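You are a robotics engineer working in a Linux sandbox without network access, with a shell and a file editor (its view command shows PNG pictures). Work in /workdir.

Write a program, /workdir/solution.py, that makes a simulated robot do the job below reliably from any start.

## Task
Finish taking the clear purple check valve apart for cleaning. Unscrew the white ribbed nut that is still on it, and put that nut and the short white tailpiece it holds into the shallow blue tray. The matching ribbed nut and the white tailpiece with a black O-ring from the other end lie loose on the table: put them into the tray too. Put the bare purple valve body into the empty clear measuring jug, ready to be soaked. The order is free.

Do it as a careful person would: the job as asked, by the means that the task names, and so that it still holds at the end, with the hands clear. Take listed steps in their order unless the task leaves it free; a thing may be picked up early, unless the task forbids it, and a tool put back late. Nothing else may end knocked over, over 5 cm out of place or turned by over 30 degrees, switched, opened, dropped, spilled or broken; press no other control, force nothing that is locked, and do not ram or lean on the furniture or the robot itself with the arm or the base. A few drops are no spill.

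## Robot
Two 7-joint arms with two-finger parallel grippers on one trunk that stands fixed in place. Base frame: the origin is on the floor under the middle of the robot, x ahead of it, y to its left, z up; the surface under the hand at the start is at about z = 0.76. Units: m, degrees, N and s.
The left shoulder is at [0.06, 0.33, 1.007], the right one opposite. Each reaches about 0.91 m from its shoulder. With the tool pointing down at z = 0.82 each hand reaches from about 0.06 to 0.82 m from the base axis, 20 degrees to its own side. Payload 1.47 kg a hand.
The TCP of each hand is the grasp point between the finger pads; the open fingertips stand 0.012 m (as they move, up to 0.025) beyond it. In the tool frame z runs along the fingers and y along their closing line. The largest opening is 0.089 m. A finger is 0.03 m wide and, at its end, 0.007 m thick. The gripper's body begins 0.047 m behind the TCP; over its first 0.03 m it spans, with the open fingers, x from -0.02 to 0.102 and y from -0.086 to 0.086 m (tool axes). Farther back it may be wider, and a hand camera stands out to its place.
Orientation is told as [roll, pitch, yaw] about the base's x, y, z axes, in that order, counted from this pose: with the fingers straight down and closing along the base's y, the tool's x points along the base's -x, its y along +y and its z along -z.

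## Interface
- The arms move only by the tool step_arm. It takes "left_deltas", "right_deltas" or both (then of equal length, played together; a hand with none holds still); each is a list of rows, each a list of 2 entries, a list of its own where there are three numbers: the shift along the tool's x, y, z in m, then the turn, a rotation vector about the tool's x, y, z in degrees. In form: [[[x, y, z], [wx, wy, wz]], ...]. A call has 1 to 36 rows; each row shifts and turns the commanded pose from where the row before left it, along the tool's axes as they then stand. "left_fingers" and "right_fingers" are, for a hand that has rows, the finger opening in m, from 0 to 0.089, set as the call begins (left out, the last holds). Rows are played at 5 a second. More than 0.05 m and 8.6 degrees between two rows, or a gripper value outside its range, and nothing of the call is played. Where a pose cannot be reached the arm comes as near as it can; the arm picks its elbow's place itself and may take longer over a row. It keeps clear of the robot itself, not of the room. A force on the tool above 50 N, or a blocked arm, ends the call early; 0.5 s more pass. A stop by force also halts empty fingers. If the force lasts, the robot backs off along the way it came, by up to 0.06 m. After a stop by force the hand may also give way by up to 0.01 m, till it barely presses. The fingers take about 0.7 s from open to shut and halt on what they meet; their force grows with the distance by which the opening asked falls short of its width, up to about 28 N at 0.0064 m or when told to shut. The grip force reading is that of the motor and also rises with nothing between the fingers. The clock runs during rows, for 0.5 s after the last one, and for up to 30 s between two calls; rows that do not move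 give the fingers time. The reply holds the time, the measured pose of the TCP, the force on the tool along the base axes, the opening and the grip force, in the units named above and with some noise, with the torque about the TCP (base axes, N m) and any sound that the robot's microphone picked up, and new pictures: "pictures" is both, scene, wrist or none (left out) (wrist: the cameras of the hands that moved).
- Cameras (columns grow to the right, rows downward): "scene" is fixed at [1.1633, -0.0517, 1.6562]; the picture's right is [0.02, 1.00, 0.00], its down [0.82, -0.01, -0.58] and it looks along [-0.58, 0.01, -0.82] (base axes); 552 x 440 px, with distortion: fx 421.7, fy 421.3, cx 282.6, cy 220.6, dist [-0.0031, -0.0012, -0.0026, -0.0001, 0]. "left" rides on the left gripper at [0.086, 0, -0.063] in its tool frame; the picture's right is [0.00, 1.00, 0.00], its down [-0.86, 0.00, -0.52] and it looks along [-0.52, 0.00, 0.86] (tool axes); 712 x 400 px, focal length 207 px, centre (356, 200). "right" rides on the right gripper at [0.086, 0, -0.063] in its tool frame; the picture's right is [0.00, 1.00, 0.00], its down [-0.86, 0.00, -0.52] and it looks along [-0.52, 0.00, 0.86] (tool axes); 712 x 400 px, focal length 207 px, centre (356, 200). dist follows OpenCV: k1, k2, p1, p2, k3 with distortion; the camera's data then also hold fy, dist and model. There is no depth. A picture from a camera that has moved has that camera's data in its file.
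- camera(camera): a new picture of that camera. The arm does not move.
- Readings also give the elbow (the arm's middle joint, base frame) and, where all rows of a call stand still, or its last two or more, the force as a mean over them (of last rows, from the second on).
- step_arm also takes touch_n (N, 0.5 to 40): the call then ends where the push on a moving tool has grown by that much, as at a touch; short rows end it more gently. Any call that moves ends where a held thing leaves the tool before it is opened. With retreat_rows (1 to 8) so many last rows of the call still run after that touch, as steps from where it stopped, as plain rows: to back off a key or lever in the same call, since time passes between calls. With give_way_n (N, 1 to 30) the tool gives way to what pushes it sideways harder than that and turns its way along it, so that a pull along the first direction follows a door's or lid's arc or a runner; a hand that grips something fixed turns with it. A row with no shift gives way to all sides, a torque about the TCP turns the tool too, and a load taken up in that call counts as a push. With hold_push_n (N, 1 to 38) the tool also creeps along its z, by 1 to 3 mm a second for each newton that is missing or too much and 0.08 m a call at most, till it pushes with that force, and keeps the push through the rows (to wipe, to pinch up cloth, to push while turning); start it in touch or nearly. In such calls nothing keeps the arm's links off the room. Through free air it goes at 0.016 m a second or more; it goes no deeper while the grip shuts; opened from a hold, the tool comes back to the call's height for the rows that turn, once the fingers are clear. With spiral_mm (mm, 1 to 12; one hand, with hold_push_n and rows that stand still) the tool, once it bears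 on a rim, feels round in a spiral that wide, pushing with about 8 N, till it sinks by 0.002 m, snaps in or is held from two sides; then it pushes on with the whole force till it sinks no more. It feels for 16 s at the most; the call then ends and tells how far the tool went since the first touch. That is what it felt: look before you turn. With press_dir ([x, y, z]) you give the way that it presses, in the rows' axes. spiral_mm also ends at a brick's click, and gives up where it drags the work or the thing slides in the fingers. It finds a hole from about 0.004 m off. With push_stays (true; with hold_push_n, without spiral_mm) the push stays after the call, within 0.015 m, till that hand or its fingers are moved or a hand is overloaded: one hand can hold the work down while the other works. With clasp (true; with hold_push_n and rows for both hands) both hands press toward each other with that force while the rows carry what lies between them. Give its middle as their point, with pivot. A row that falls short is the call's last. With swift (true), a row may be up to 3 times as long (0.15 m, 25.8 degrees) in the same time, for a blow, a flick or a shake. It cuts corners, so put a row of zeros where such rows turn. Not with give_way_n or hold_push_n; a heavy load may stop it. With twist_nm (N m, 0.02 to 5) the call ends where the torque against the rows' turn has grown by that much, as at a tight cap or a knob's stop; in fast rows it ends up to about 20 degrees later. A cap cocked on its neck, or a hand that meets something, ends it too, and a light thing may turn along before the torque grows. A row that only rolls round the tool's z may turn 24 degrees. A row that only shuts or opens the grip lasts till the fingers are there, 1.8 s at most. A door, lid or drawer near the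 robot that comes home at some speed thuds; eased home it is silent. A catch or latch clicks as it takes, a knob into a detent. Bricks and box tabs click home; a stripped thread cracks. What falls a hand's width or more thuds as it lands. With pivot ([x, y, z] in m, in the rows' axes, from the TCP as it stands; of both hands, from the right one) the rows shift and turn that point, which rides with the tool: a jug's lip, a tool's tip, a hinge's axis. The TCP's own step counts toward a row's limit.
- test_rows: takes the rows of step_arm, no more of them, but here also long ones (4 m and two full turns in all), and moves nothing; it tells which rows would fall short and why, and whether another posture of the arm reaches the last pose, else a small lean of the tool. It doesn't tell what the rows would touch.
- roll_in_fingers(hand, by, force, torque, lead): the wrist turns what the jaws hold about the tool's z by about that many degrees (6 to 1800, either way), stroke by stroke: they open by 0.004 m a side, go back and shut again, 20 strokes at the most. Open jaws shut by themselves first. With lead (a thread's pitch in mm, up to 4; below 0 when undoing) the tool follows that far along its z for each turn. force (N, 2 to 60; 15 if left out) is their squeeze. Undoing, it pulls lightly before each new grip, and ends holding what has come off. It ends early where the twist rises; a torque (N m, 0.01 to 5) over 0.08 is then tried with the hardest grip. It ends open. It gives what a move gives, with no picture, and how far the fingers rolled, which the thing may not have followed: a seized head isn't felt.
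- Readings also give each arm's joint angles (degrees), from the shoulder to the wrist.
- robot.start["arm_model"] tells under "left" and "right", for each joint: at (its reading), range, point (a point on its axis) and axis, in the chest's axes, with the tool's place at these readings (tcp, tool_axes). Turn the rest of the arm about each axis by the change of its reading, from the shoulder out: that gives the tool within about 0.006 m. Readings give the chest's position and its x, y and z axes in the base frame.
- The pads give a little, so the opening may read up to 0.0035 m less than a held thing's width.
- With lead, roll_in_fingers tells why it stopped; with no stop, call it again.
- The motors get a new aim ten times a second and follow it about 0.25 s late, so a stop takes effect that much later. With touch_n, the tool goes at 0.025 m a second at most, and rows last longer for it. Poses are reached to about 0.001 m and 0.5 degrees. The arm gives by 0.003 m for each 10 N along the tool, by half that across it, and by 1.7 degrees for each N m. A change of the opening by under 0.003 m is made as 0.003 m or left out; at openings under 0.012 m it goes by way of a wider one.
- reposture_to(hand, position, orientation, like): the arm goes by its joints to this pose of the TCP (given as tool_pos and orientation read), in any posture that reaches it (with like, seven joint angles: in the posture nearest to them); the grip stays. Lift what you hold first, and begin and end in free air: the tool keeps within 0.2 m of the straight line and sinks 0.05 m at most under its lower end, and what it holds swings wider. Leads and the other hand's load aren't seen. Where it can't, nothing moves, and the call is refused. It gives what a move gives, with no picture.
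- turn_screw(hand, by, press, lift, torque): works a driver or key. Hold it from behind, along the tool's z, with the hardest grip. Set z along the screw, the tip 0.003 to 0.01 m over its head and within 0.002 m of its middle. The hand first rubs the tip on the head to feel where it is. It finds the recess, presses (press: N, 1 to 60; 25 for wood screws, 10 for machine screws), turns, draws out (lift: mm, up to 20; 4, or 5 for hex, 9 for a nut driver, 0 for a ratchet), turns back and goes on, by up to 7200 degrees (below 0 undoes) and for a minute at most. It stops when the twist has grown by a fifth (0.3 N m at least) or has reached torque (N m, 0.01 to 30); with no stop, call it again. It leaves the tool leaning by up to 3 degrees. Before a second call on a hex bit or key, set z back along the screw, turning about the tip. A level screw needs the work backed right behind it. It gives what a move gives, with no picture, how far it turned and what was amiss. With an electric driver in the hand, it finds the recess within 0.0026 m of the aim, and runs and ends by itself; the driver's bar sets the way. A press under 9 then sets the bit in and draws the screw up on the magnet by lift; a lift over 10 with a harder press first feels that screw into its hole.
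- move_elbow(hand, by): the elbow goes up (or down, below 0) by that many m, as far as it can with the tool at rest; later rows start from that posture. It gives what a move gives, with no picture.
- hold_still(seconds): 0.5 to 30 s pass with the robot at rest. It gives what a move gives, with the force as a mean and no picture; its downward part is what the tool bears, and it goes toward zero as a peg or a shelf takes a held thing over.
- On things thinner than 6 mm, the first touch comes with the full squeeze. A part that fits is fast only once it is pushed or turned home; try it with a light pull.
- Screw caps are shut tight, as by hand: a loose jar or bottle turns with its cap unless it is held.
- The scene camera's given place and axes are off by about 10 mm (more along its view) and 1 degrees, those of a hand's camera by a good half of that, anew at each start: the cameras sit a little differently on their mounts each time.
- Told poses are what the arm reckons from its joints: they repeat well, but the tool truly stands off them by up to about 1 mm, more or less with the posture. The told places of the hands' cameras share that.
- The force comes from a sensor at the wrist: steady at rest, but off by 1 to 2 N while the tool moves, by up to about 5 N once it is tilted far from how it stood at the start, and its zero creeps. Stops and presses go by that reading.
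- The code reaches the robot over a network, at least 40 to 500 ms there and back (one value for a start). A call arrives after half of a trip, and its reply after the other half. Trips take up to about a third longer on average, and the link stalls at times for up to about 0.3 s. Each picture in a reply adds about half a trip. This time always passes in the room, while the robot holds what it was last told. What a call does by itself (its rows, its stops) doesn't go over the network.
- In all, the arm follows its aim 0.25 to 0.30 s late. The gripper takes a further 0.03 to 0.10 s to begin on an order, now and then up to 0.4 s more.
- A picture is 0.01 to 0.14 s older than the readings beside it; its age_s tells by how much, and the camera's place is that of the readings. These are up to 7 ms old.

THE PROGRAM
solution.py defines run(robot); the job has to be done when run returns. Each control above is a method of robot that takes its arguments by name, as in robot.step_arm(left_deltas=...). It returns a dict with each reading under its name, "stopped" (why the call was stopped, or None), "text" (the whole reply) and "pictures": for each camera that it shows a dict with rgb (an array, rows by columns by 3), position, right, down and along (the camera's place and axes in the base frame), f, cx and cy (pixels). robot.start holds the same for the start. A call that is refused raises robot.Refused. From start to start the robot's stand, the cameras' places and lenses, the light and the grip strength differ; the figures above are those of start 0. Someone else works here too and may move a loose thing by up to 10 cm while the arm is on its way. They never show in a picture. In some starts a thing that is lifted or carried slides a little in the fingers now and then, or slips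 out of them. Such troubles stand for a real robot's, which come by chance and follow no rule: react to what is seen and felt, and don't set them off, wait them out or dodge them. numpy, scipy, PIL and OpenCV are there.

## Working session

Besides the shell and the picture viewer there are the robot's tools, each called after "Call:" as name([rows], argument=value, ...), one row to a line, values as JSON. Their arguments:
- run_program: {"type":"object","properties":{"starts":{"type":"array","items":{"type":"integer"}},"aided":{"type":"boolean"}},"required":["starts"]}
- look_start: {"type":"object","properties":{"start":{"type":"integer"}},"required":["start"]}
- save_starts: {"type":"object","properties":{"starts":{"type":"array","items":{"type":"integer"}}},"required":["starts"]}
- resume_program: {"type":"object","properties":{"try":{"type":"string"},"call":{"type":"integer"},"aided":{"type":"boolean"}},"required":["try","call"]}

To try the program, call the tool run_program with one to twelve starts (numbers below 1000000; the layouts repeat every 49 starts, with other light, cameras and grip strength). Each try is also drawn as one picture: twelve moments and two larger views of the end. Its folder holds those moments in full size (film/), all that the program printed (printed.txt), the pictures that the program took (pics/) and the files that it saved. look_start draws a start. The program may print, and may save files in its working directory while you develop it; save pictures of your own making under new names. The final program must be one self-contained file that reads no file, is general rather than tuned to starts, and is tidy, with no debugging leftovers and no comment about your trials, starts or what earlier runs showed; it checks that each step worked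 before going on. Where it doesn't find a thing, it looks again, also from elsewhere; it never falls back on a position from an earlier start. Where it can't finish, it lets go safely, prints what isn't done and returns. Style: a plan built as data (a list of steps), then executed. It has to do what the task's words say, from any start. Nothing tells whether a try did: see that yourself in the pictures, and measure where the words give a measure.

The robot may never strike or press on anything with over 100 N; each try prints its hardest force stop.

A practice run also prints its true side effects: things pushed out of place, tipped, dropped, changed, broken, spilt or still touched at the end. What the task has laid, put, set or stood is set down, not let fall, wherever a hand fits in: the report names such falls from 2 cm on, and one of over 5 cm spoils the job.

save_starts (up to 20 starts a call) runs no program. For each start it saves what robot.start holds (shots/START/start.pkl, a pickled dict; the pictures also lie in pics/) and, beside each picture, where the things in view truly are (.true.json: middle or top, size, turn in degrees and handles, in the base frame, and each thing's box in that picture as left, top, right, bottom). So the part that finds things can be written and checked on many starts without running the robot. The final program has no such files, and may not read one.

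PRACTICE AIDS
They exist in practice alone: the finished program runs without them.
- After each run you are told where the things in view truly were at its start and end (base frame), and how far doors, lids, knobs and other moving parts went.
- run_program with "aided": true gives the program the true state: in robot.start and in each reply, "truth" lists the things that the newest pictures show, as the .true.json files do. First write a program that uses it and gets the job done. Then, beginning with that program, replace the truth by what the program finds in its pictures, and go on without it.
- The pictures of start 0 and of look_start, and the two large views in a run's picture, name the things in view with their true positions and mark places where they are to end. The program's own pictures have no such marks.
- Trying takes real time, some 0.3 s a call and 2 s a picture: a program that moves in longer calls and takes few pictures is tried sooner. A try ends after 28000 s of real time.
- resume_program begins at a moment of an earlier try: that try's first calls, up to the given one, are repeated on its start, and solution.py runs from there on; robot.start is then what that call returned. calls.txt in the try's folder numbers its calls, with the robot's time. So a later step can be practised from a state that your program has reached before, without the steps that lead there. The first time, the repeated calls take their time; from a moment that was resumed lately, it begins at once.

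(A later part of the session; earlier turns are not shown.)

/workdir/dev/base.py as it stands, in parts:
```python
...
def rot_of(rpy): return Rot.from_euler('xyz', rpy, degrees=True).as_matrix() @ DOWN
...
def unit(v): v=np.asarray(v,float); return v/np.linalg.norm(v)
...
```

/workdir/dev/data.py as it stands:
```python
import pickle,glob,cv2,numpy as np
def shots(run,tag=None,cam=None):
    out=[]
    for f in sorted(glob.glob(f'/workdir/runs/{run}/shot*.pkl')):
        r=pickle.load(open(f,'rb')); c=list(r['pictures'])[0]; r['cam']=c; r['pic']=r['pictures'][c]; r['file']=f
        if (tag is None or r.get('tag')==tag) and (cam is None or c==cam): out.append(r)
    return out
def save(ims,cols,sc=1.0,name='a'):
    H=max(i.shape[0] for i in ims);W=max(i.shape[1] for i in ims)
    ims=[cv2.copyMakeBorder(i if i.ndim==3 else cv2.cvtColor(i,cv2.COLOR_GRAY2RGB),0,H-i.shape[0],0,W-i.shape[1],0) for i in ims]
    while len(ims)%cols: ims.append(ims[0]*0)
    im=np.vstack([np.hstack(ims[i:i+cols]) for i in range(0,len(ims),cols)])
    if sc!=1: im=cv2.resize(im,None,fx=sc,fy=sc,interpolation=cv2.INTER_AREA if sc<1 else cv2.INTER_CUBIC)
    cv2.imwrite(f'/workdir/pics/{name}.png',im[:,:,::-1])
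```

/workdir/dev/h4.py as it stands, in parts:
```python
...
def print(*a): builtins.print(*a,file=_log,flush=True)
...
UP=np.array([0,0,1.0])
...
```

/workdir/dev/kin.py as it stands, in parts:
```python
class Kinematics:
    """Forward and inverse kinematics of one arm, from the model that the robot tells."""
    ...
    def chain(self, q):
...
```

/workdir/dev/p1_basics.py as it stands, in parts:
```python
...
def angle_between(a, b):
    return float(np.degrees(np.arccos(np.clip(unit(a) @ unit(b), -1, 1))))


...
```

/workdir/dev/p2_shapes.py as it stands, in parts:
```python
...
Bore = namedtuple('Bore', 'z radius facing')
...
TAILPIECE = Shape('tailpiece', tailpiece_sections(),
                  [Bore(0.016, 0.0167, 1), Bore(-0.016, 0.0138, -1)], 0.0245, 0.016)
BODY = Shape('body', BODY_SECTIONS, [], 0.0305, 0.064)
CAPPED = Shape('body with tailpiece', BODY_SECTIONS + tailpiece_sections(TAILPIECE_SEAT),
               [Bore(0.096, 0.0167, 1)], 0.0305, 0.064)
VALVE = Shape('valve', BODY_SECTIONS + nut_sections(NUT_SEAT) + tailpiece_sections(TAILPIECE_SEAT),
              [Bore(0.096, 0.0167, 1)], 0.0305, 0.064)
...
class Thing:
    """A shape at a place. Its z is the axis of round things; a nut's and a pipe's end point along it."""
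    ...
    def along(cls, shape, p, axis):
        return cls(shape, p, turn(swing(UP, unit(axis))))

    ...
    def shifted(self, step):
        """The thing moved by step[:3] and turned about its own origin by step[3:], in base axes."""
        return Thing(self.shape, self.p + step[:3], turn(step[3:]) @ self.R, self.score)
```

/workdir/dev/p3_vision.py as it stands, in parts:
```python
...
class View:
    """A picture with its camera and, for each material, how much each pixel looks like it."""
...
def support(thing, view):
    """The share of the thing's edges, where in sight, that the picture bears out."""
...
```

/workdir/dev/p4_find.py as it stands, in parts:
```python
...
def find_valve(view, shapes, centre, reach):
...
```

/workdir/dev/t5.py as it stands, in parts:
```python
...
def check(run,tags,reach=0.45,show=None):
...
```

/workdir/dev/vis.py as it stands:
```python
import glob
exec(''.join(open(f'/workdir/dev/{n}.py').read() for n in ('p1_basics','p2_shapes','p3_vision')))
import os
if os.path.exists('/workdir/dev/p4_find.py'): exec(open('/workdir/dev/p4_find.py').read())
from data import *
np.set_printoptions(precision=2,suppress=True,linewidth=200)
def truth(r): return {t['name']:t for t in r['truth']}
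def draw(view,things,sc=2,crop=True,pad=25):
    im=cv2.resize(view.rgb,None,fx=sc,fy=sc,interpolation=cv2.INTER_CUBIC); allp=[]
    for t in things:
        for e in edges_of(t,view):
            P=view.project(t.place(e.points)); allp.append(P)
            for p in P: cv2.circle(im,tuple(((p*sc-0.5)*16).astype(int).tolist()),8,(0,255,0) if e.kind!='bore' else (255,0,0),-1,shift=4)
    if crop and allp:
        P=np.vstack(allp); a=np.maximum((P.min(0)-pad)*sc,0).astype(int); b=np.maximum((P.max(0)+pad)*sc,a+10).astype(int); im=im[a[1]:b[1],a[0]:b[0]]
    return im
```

```bash
cd /workdir/dev; cat > t6.py <<'E'
from vis import *
from base import rot_of
M=pickle.load(open('mounts_true.pkl','rb')); rng=np.random.default_rng(0); ims=[]
def in_grip(R,shift=0.004,pivot=0.08):
    return np.array([[*R[:,0]*shift,0,0,0],[*R[:,1]*0.0007,0,0,0],[*R[:,2]*shift,0,0,0],[0,0,0,*R[:,1]*pivot]])
for i in range(6):
    out=[]
    for r in shots(f'009_start{i}'):
        if not r['tag'].startswith('held '): continue
        n=r['tag'][5:]; T=truth(r); c=r['cam']; m,t=M[i,c]; v=View(r['pic'],t,m)
        p=np.array(r['state'][c+'_tool_pos']); R=rot_of(r['state'][c+'_orientation'])
        if n not in T: continue
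        C=np.array(T[n]['centre'])
        if 'valve' in n:
            o=T.get('outlet tailpiece'); 
            if o is not None and np.linalg.norm(C-o['centre'])<0.09: sh,ax=VALVE,unit(o['centre']-C)
            else: sh,ax=BODY,UP
        else: sh=NUT if 'nut' in n else TAILPIECE; ax=-UP if n=='inlet tailpiece' else UP
        g=Thing.along(sh,C,ax); s0=support(g,v)
        d=R[:,0]*rng.normal()*0.002+R[:,2]*rng.normal()*0.004; w=R[:,1]*rng.normal()*0.05
        g1=g.shifted(np.r_[d,w])
        f=fit(g1,[v],in_grip(R),(24,16,10,6,4,3))
        out.append(f"{sh.name[:4]} {(R.T@(f.p-C)*1000).round(1).tolist()} {angle_between(f.axis,ax):.0f}/{T[n]['tilt']} {f.score:.2f}/{s0:.2f}")
        if i in (0,) : ims.append(draw(v,[f],1,True))
    print(i,'\n  '.join(' | '.join(out[k:k+4]) for k in range(0,len(out),4)))
save(ims,8,1)
E
python3 t6.py
```

```text
0 nut [-3.5, 0.9, 0.6] 6/0 0.47/0.52 | nut [-0.1, -0.1, 0.9] 1/0 0.85/0.77 | tail [-21.0, 0.0, 17.5] 6/0 0.43/0.52 | tail [0.1, -0.1, 0.2] 1/0 0.91/0.91
  valv [-1.6, -0.3, -1.6] 0/93 0.61/0.34 | valv [-2.3, 0.3, -0.8] 2/6 0.62/0.24 | valv [-2.7, -0.3, -2.4] 1/6 0.60/0.26 | nut [0.6, -0.8, 0.5] 1/1 0.59/0.52
  nut [-0.1, 0.2, -0.1] 1/1 0.76/0.77 | tail [-22.1, 1.4, 6.8] 36/82 0.23/0.06 | tail [-14.0, -0.2, 10.0] 20/83 0.51/0.14 | body [1.7, 0.0, 0.1] 2/0 0.93/0.73
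  body [2.6, 0.1, -0.7] 4/1 0.92/0.28 | body [2.2, 0.8, 0.1] 4/1 0.93/0.29 | body [1.0, 0.6, -1.0] 3/2 0.92/0.23 | body [2.3, 0.3, -0.6] 4/1 0.93/0.25
1 nut [6.5, -2.7, -6.2] 10/0 0.39/0.42 | nut [0.7, 1.3, 1.0] 1/0 0.79/0.46 | tail [-20.5, -1.1, 18.1] 6/0 0.45/0.48 | tail [0.7, 0.9, 0.0] 1/0 0.94/0.83
  valv [-1.5, -0.5, -1.4] 0/90 0.59/0.30 | valv [-2.2, -0.1, 1.7] 4/1 0.53/0.24 | valv [-2.7, 0.3, 0.8] 3/0 0.49/0.21 | nut [1.5, 1.6, 0.1] 1/0 0.64/0.42
  nut [0.8, 0.9, 0.1] 0/1 0.77/0.69 | tail [0.8, -0.1, -0.4] 0/179 0.83/0.83 | tail [1.4, 0.7, 0.2] 1/179 0.82/0.63 | body [2.3, -0.9, -0.2] 3/0 0.91/0.68
  body [1.3, -0.4, -0.3] 3/0 0.83/0.56 | body [2.1, -1.5, -0.8] 3/0 0.82/0.36 | body [1.0, -0.8, -0.6] 3/0 0.81/0.38 | body [1.8, -1.5, -1.0] 3/0 0.80/0.32
2 nut [-2.4, 0.4, 0.2] 5/0 0.51/0.55 | nut [-1.0, -0.3, 1.0] 0/0 0.77/0.76 | tail [-28.8, 0.9, 20.6] 18/0 0.48/0.55 | tail [-0.0, 0.1, 0.0] 0/0 0.93/0.92
  valv [-0.9, -0.0, 0.9] 1/90 0.71/0.58 | valv [-0.9, -0.6, 1.3] 2/1 0.64/0.44 | valv [-1.6, -0.4, 0.4] 1/1 0.63/0.45 | nut [-1.4, -1.1, -0.0] 2/0 0.58/0.49
  nut [-0.1, -0.4, 0.5] 0/0 0.79/0.77 | tail [-25.2, 0.1, 10.8] 48/0 0.56/0.23 | tail [-5.1, -0.7, 1.6] 1/0 0.62/0.26 | body [2.1, -0.3, -2.4] 0/0 0.95/0.79
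  body [1.8, -0.2, -1.9] 0/0 0.94/0.91 | body [2.6, 0.3, -0.6] 2/0 0.93/0.76 | body [1.6, -0.3, -2.8] 0/0 0.93/0.66 | body [1.4, 0.2, -2.3] 0/0 0.93/0.77
3 nut [-1.7, 0.2, 0.0] 3/0 0.50/0.52 | nut [-0.7, -0.6, 0.1] 0/0 0.79/0.74 | tail [-23.7, 1.5, 17.6] 16/0 0.52/0.60 | tail [-0.7, -0.6, -0.4] 1/0 0.91/0.82
  valv [-1.0, 0.4, 0.2] 0/90 0.62/0.34 | valv [-0.6, -0.1, 0.1] 1/1 0.56/0.39 | valv [-1.0, 0.8, 0.7] 2/1 0.53/0.24 | nut [0.4, -0.8, 0.4] 0/0 0.62/0.57
  nut [-0.3, -0.2, -0.4] 1/0 0.81/0.79 | tail [0.7, 0.6, -1.2] 0/180 0.76/0.74 | tail [0.4, -1.0, -0.5] 0/180 0.82/0.79 | body [1.8, 0.1, -2.1] 0/0 0.94/0.92
  body [2.3, 0.4, -2.4] 0/0 0.95/0.89 | body [2.3, 0.8, -2.9] 0/0 0.92/0.69 | body [3.0, -0.3, -2.8] 0/0 0.89/0.87 | body [2.8, -0.3, -2.3] 0/0 0.89/0.87
4 nut [-3.8, 0.3, 1.2] 3/0 0.48/0.51 | nut [1.2, -0.5, 1.0] 1/0 0.84/0.41 | tail [-21.8, -0.1, 20.5] 6/0 0.43/0.43 | tail [0.2, -0.8, 0.8] 1/1 0.94/0.83
  valv [-1.3, 0.9, 0.1] 1/90 0.66/0.19 | valv [-1.8, 0.3, 0.9] 1/5 0.59/0.32 | valv [-0.9, 1.0, 3.3] 3/5 0.57/0.24 | nut [1.8, -0.9, 0.7] 0/1 0.69/0.32
  nut [0.8, -0.6, 0.4] 0/0 0.83/0.77 | tail [1.5, 1.0, 0.0] 0/179 0.83/0.63 | tail [1.1, -0.0, -0.6] 0/180 0.86/0.86 | body [1.1, -0.1, -3.6] 1/0 0.92/0.67
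  body [1.1, 0.8, -3.2] 1/0 0.92/0.61 | body [3.9, 1.0, 0.2] 4/0 0.92/0.47 | body [1.2, 0.7, -4.3] 1/1 0.91/0.47 | body [1.1, 0.5, -3.1] 1/0 0.90/0.74
5 nut [-3.1, 0.8, 1.5] 4/0 0.52/0.53 | nut [-1.1, -1.4, 1.5] 1/0 0.86/0.59 | tail [-39.9, 1.5, 8.3] 84/0 0.49/0.62 | tail [-1.1, -0.6, 1.0] 0/1 0.96/0.94
  valv [-0.5, 0.3, -0.9] 0/90 0.54/0.46 | valv [0.4, -0.2, 1.1] 4/0 0.56/0.20 | valv [0.2, -0.2, 1.3] 4/0 0.50/0.19 | nut [-0.0, -1.5, 0.8] 0/0 0.68/0.44
  nut [-1.7, -1.0, 0.9] 0/0 0.79/0.67 | tail [1.2, -0.1, -0.2] 0/180 0.82/0.75 | tail [-0.2, -0.1, 0.6] 1/179 0.86/0.86 | body [0.8, -0.2, -4.6] 1/0 0.95/0.43
  body [1.8, -1.4, -4.0] 1/0 0.89/0.48 | body [1.8, -0.4, -3.7] 1/0 0.88/0.51 | body [2.2, -0.7, -4.1] 1/0 0.86/0.50 | body [1.5, -0.0, -3.5] 1/1 0.86/0.51
```

```bash
cd /workdir/dev; cat > v7.py <<'E'
from vis import *
M=pickle.load(open('mounts_true.pkl','rb')); ims=[]
for i in (1,5,2):
  for tag,k in(('held inlet union nut',0),('held inlet tailpiece',0),('held inlet tailpiece',1),('held clear check valve',1)):
    r=shots(f'009_start{i}',tag)[k]; m,t=M[i,r['cam']]; v=View(r['pic'],t,m)
    sl=np.s_[(150 if 'valve' not in tag else 0):350,240:470]
    ims+=[v.rgb[sl],(np.dstack([v.maps['white'],v.open*0.3,v.maps['purple']])*255).astype(np.uint8)[sl]]
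save(ims,8,1)
E
python3 v7.py
```

```text
(no output)
```

View /workdir/pics/a.png

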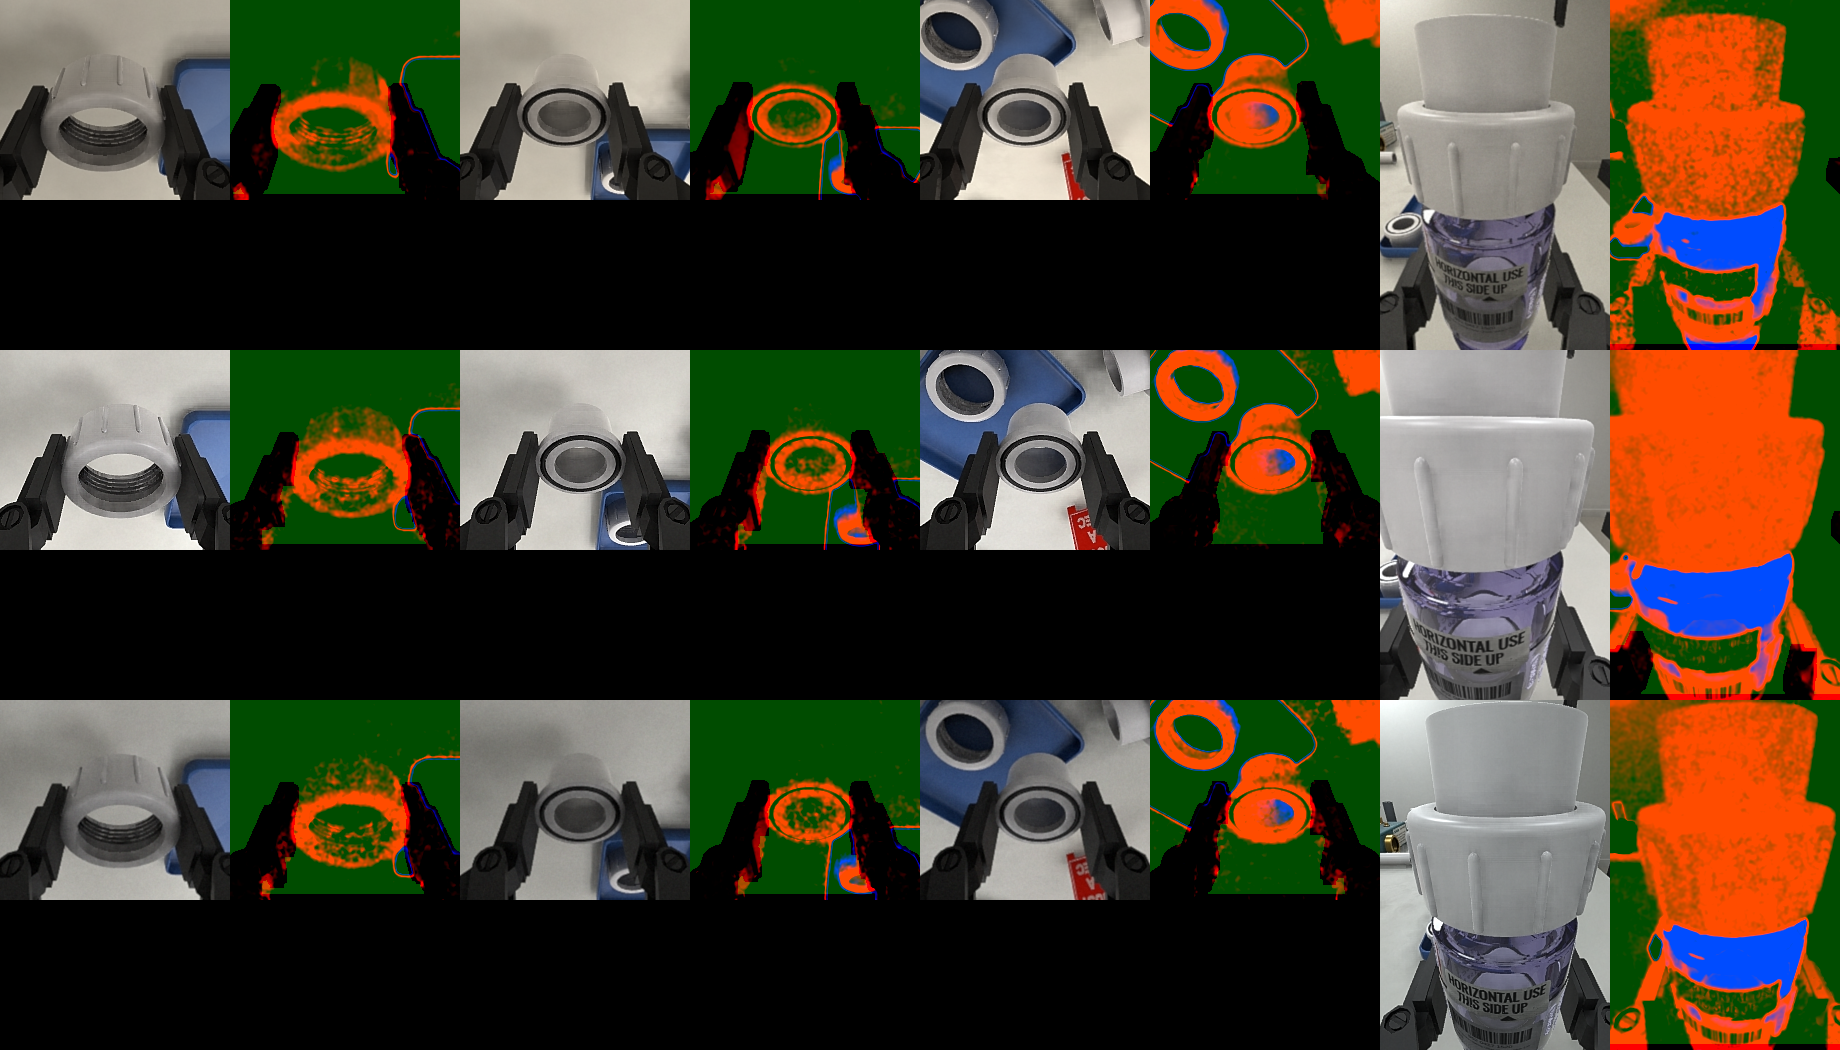

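```bash
cd /workdir/dev; python3 - <<'E'
s=open('p2_shapes.py').read()
s=s.replace("Bore(-0.016, 0.0138, -1)]","Bore(-0.016, 0.0138, -1), Bore(-0.016, 0.0222, -1)]")
open('p2_shapes.py','w').write(s)
E
cat > t7.py <<'E'
from vis import *
M=pickle.load(open('mounts_true.pkl','rb')); ims=[]
for i in range(6):
    for tag in('over standing','over outlet tailpiece','standing body','near standing body','nut off','after'):
        r=shots(f'009_start{i}',tag)[-1 if tag=='after' else 0]; c=r['cam']; m,t=M[i,c]; v=View(r['pic'],t,m); T=truth(r); C=np.array(T['clear check valve']['centre'])
        s=f"{i} {tag[:14]:14s}"
        for sh in(VALVE,CAPPED,BODY):
            f=fit(Thing.along(sh,C+[0.003,-0.003,0],UP),[v],SLIDE,(8,5,3,2))
            s+=f" | {((f.p-C)*1000)[:2].round(1).tolist()} {f.score:.2f}"
        f=find_valve(v,[VALVE,CAPPED,BODY],C,0.3)
        s+=' => '+('-' if f is None else f"{f.shape.name} {f.upright} {((f.p-C)*1000)[:2].round(1).tolist()} {f.score:.2f}")
        if tag=='over standing':
            N=np.array(T['outlet union nut']['centre']); f=fit(Thing.along(VALVE,C,UP),[v],ANY_WAY[:5]*[[1],[1],[0.05],[0.1],[0.1]],(8,5,3,2)); s+=f" nut {((f.p+f.axis*0.061-N)*1000).round(1).tolist()}"
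            ims.append(draw(v,[f],4))
        print(s)
save(ims,6)
E
python3 t7.py; python3 - <<'E'
from t5 import *
for i in range(0,6,2): check(f'009_start{i}',('near inlet tailpiece','near inlet union nut','over inlet tailpiece'),0.2)
E
```

```text
0 over standing  | [1.5, -9.1] 0.54 | [1.4, -9.6] 0.47 | [4.1, 6.4] 0.11 => valve True [-0.3, -9.1] 0.54 nut [0.8, -0.3, -0.4]
0 over outlet ta | [2.7, -4.2] 0.02 | [-2.9, -4.1] 0.04 | [-0.0, -0.1] 0.53 => -
0 standing body  | [-0.4, 2.0] 0.32 | [-0.6, 2.0] 0.42 | [-0.5, 2.1] 0.56 => body True [-0.5, 2.7] 0.50
0 near standing  | [2.6, -7.7] 0.28 | [1.6, -8.3] 0.42 | [-0.9, 0.4] 0.73 => body True [-1.0, 1.0] 0.73
0 nut off        | [3.3, 1.0] 0.11 | [4.4, -2.1] 0.15 | [0.5, 1.7] 0.24 => -
0 after          | [-9.9, 3.5] 0.38 | [-0.1, 0.5] 0.32 | [0.3, -0.1] 0.56 => body True [1.9, -0.8] 0.58
1 over standing  | [-0.9, 0.1] 0.69 | [-0.9, -0.0] 0.47 | [10.2, 2.4] 0.08 => valve True [-0.9, 0.1] 0.68 nut [-0.2, 0.2, 0.3]
1 over outlet ta | [-0.8, -0.7] 0.56 | [-0.7, -0.7] 0.63 | [1.1, -11.2] 0.17 => body with tailpiece True [-0.7, -0.7] 0.63
1 standing body  | [1.0, 3.0] 0.33 | [0.7, 2.8] 0.39 | [0.7, 2.8] 0.50 => valve False [12.8, -137.2] 0.38
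1 near standing  | [2.3, -4.2] 0.21 | [2.5, -3.9] 0.33 | [0.3, 1.4] 0.63 => body True [0.1, 1.9] 0.63
1 nut off        | [1.3, -3.9] 0.14 | [-0.1, 0.9] 0.23 | [0.7, 2.2] 0.24 => body False [27.5, -168.6] 0.33
1 after          | [-10.8, 3.8] 0.43 | [-5.9, 3.9] 0.35 | [-0.2, 1.5] 0.49 => body True [1.4, 0.8] 0.49
2 over standing  | [1.2, 0.3] 0.69 | [1.2, 0.3] 0.47 | [11.7, 4.2] 0.09 => valve True [1.2, 0.3] 0.70 nut [1.0, 0.5, 0.6]
2 over outlet ta | [3.0, -3.0] 0.00 | [3.0, -3.0] 0.00 | [0.4, -0.3] 0.17 => valve False [71.4, -167.2] 0.33
2 standing body  | [0.3, 1.2] 0.37 | [0.2, 1.2] 0.47 | [0.3, 1.3] 0.69 => valve False [12.0, -333.6] 0.35
2 near standing  | [1.1, -5.5] 0.21 | [2.0, -5.8] 0.34 | [-0.2, -0.5] 0.68 => body True [-0.3, 0.1] 0.67
2 nut off        | [1.7, -3.9] 0.13 | [2.0, -4.9] 0.16 | [0.8, 1.6] 0.27 => valve False [-15.7, -130.9] 0.31
2 after          | [-9.6, 3.7] 0.40 | [-0.8, 0.4] 0.32 | [0.3, -0.6] 0.61 => body True [2.0, -1.4] 0.63
3 over standing  | [0.2, 1.0] 0.68 | [0.2, 0.9] 0.50 | [10.4, 5.4] 0.12 => - nut [0.2, -0.0, 0.5]
3 over outlet ta | [1.6, -3.3] 0.56 | [1.6, -3.4] 0.65 | [0.5, -4.8] 0.22 => body with tailpiece True [1.6, -3.3] 0.65
3 standing body  | [-0.5, 2.0] 0.35 | [-0.6, 2.0] 0.47 | [-0.6, 2.1] 0.65 => body True [-0.6, 2.9] 0.57
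3 near standing  | [4.6, -7.8] 0.25 | [2.9, -7.8] 0.36 | [-0.5, -0.0] 0.68 => body True [-0.6, 0.5] 0.69
3 nut off        | [2.6, -10.8] 0.21 | [3.0, -12.0] 0.19 | [0.0, 2.4] 0.24 => -
3 after          | [-9.3, 3.1] 0.44 | [-0.7, 1.8] 0.31 | [0.8, 0.5] 0.56 => body True [2.4, -0.2] 0.58
4 over standing  | [2.6, -9.5] 0.58 | [2.6, -10.0] 0.47 | [9.3, 2.7] 0.11 => valve True [1.7, -9.5] 0.59 nut [1.9, -1.2, -0.4]
4 over outlet ta | [6.9, -7.0] 0.48 | [6.8, -7.0] 0.55 | [-0.1, 1.2] 0.29 => body with tailpiece True [6.8, -7.8] 0.55
4 standing body  | [-0.1, 1.0] 0.31 | [-0.2, 1.0] 0.39 | [-0.2, 1.1] 0.59 => body True [-0.1, 1.8] 0.49
4 near standing  | [0.1, -2.6] 0.24 | [0.1, -2.8] 0.37 | [-0.6, -0.5] 0.70 => body True [-0.7, -0.0] 0.70
4 nut off        | [3.2, -0.6] 0.11 | [4.3, -4.4] 0.15 | [0.4, 0.7] 0.26 => -
4 after          | [-9.4, 3.3] 0.39 | [-0.7, -0.2] 0.37 | [0.5, -1.0] 0.68 => body True [2.1, -1.7] 0.69
5 over standing  | [2.5, 0.2] 0.75 | [2.5, 0.2] 0.54 | [12.3, 4.8] 0.14 => valve True [2.5, 0.2] 0.75 nut [0.9, 0.2, -0.0]
5 over outlet ta | [0.0, 1.4] 0.58 | [0.0, 1.4] 0.65 | [1.9, -5.4] 0.17 => body with tailpiece True [0.0, 1.4] 0.65
5 standing body  | [0.8, 2.1] 0.30 | [0.5, 2.1] 0.38 | [0.5, 2.2] 0.54 => body True [0.5, 2.8] 0.50
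5 near standing  | [2.9, -3.7] 0.19 | [2.7, -3.4] 0.32 | [0.8, 0.5] 0.66 => body True [0.6, 1.0] 0.66
5 nut off        | [2.5, -2.5] 0.14 | [0.8, 2.8] 0.35 | [1.2, 2.9] 0.25 => body False [89.8, -242.0] 0.35
5 after          | [-10.3, 3.8] 0.37 | [-1.6, 1.7] 0.28 | [1.1, 0.2] 0.51 => body True [2.9, -0.5] 0.53
0 03 near  tU0 0,0 0.99 | nU0 0,0 0.62 0.3s
0 08 over  tU0 0,0 0.87 | nU0 1,0 0.71 0.1s
0 09 near  tU0 0,0 0.74 0.1s
2 03 near  tU0 0,0 1.00 | nU0 0,0 0.61 0.3s
2 08 over  tU0 0,0 0.88 | nU0 2,0 0.69 0.1s
2 09 near  tU0 0,0 0.78 | MISS inlet un t0 z0.778 0.2s
4 03 near  tU0 0,0 1.00 | nU0 0,0 0.62 0.4s
4 08 over  tU0 1,0 0.88 | nU0 1,0 0.70 0.4s
4 09 near  tU0 1,0 0.72 | MISS inlet un t0 z0.778 0.2s
```

View /workdir/pics/a.png

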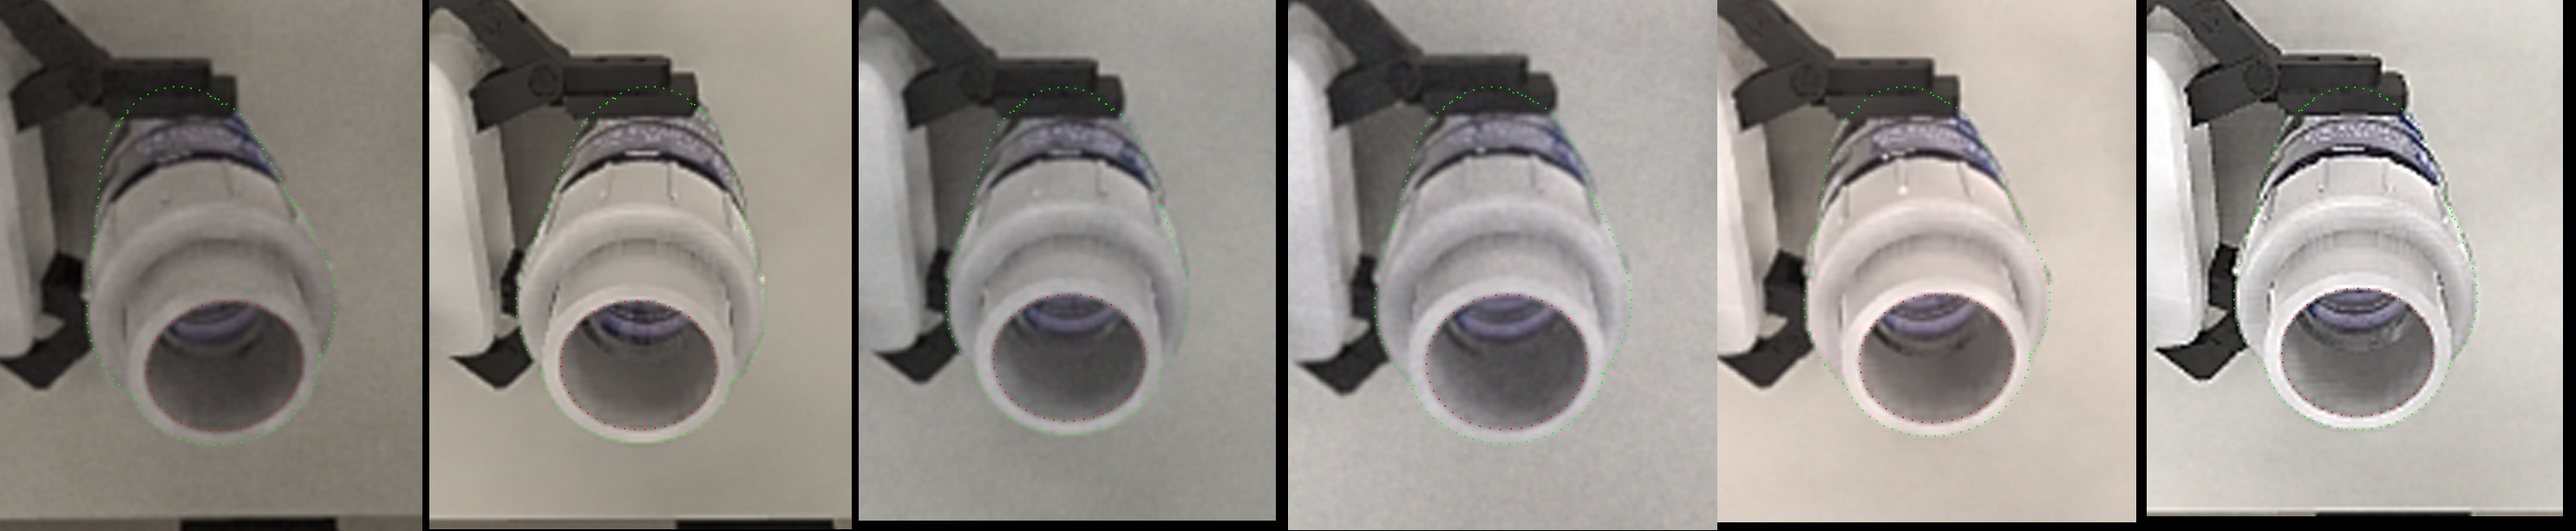

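```bash
cd /workdir/dev; python3 - <<'E'
from vis import *
from base import rot_of
exec(open('kin.py').read())
st=pickle.load(open('../runs/010_start8/start.pkl','rb'))
K=Kinematics(st,'left'); print(np.degrees(K.low),np.degrees(K.high))
np.set_printoptions(precision=3)
for tag,k in(('held clear check valve',2),('held clear check valve',7),('near valve',0)):
    r=shots('009_start1',tag)[k]; q=r['state']['left_joint angles']; p,R,P,A=K.chain(np.radians(q)); print(q,r['state']['left_tool_pos'],r['state']['left_elbow'],p); print(P); print((P-p)@R)
print([k for k in st]); print(st['pictures']['left'].keys())
E
grep -n "stroke\|break\|move" ../runs/009_start1/log.txt | cut -c1-220
```

```text
[-175. -116. -175.   -3. -175.  -95. -175.] [175. 118. 175. 181. 175. 178. 175.]
[-4.5, 42.3, 1.7, 119.5, 86.8, 89.8, -162.0] [0.5009, 0.1046, 0.8146] [0.295, 0.3471, 1.188] [0.501 0.105 0.815]
[[0.06  0.33  1.007]
 [0.06  0.33  1.007]
 [0.257 0.346 1.224]
 [0.295 0.347 1.188]
 [0.476 0.351 0.887]
 [0.476 0.351 0.887]
 [0.5   0.254 0.815]]
[[ 0.194  0.439 -0.228]
 [ 0.194  0.439 -0.228]
 [ 0.41   0.242 -0.242]
 [ 0.374  0.203 -0.244]
 [ 0.072  0.023 -0.247]
 [ 0.072  0.023 -0.247]
 [ 0.    -0.    -0.15 ]]
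[24.4, 68.4, -9.9, 49.3, 26.0, 8.1, -16.8] [0.8902, 0.0537, 0.897] [0.329, 0.2178, 1.067] [0.89  0.054 0.898]
[[0.06  0.33  1.007]
 [0.06  0.33  1.007]
 [0.308 0.218 1.115]
 [0.329 0.218 1.067]
 [0.652 0.111 0.979]
 [0.652 0.111 0.979]
 [0.774 0.093 0.983]]
[[-0.41   0.002 -0.781]
 [-0.41   0.002 -0.781]
 [-0.167  0.03  -0.62 ]
 [-0.195  0.023 -0.576]
 [-0.073  0.022 -0.247]
 [-0.073  0.022 -0.247]
 [ 0.    -0.    -0.15 ]]
[32.1, 44.4, -18.7, 72.7, 14.4, 65.1, -101.9] [0.6775, 0.1072, 0.8594] [0.2731, 0.2161, 1.1822] [0.677 0.108 0.859]
[[0.06  0.33  1.007]
 [0.06  0.33  1.007]
 [0.234 0.221 1.216]
 [0.273 0.217 1.181]
 [0.603 0.124 1.106]
 [0.603 0.124 1.106]
 [0.677 0.108 1.009]]
[[ 0.051  0.654 -0.149]
 [ 0.051  0.654 -0.149]
 [ 0.079  0.451 -0.358]
 [ 0.067  0.413 -0.323]
 [ 0.016  0.074 -0.247]
 [ 0.016  0.074 -0.247]
 [ 0.    -0.    -0.15 ]]
['stopped', 'text', 't', 'left_tool_pos', 'left_orientation', 'left_ft_force', 'left_ft_torque', 'left_gripper_width', 'left_finger_force', 'left_joint angles', 'left_elbow', 'right_tool_pos', 'right_orientation', 'right_ft_force', 'right_ft_torque', 'right_gripper_width', 'right_finger_force', 'right_joint angles', 'right_elbow', 'chest position', 'chest axes', 'truth', 'pictures', 'arm_model']
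dict_keys(['position', 'right', 'down', 'along', 'f', 'cx', 'cy', 'age_s', 'rgb'])
63:break t 89.0 right [0.5003, 0.0987, 0.892] [0.1, -0.3, 89.2] F [0.2, 0.3, 1.9] T [-0.07, 0.12, -0.26] w 0.0612 27.7 [51, 32, -9, 85, 6, 62, 131] 
64:stroke t 92.7 right [0.4999, 0.0988, 0.8941] [0.2, -0.4, 10.0] F [-0.7, -1.9, 1.0] T [0.43, -0.08, -0.06] w 0.0612 27.8 [15, 37, 39, 85, -24, 65, -131] 
68:stroke t 104.4 right [0.5001, 0.0981, 0.8965] [0.4, -0.4, 9.6] F [0.9, 0.9, -1.1] T [0.06, -0.05, -0.04] w 0.0612 27.9 [14, 37, 39, 85, -24, 65, -130] 
72:stroke t 115.5 right [0.5001, 0.0986, 0.8995] [0.3, -0.3, 9.7] F [-0.6, -1.9, 0.6] T [0.36, -0.05, -0.07] w 0.0612 28.0 [14, 37, 39, 85, -25, 66, -130] 
76:stroke t 126.5 right [0.5, 0.098, 0.9024] [0.4, -0.3, 9.6] F [0.8, 0.5, -1.0] T [0.06, -0.02, -0.07] w 0.0612 27.4 [14, 37, 40, 84, -24, 66, -131] 
80:stroke t 137.2 right [0.5001, 0.098, 0.9058] [0.2, 0.1, 9.9] F [0.2, 0.0, -0.1] T [0.0, 0.03, 0.01] w 0.0612 27.7 [16, 36, 38, 84, -23, 67, -132] 
81:move t 139.8 right [0.4998, 0.0979, 0.9209] [0.2, 0.1, 9.7] F [0.1, 0.0, -0.2] T [0.0, 0.0, 0.0] w 0.0612 27.4 [16, 35, 38, 82, -22, 69, -132] 
```

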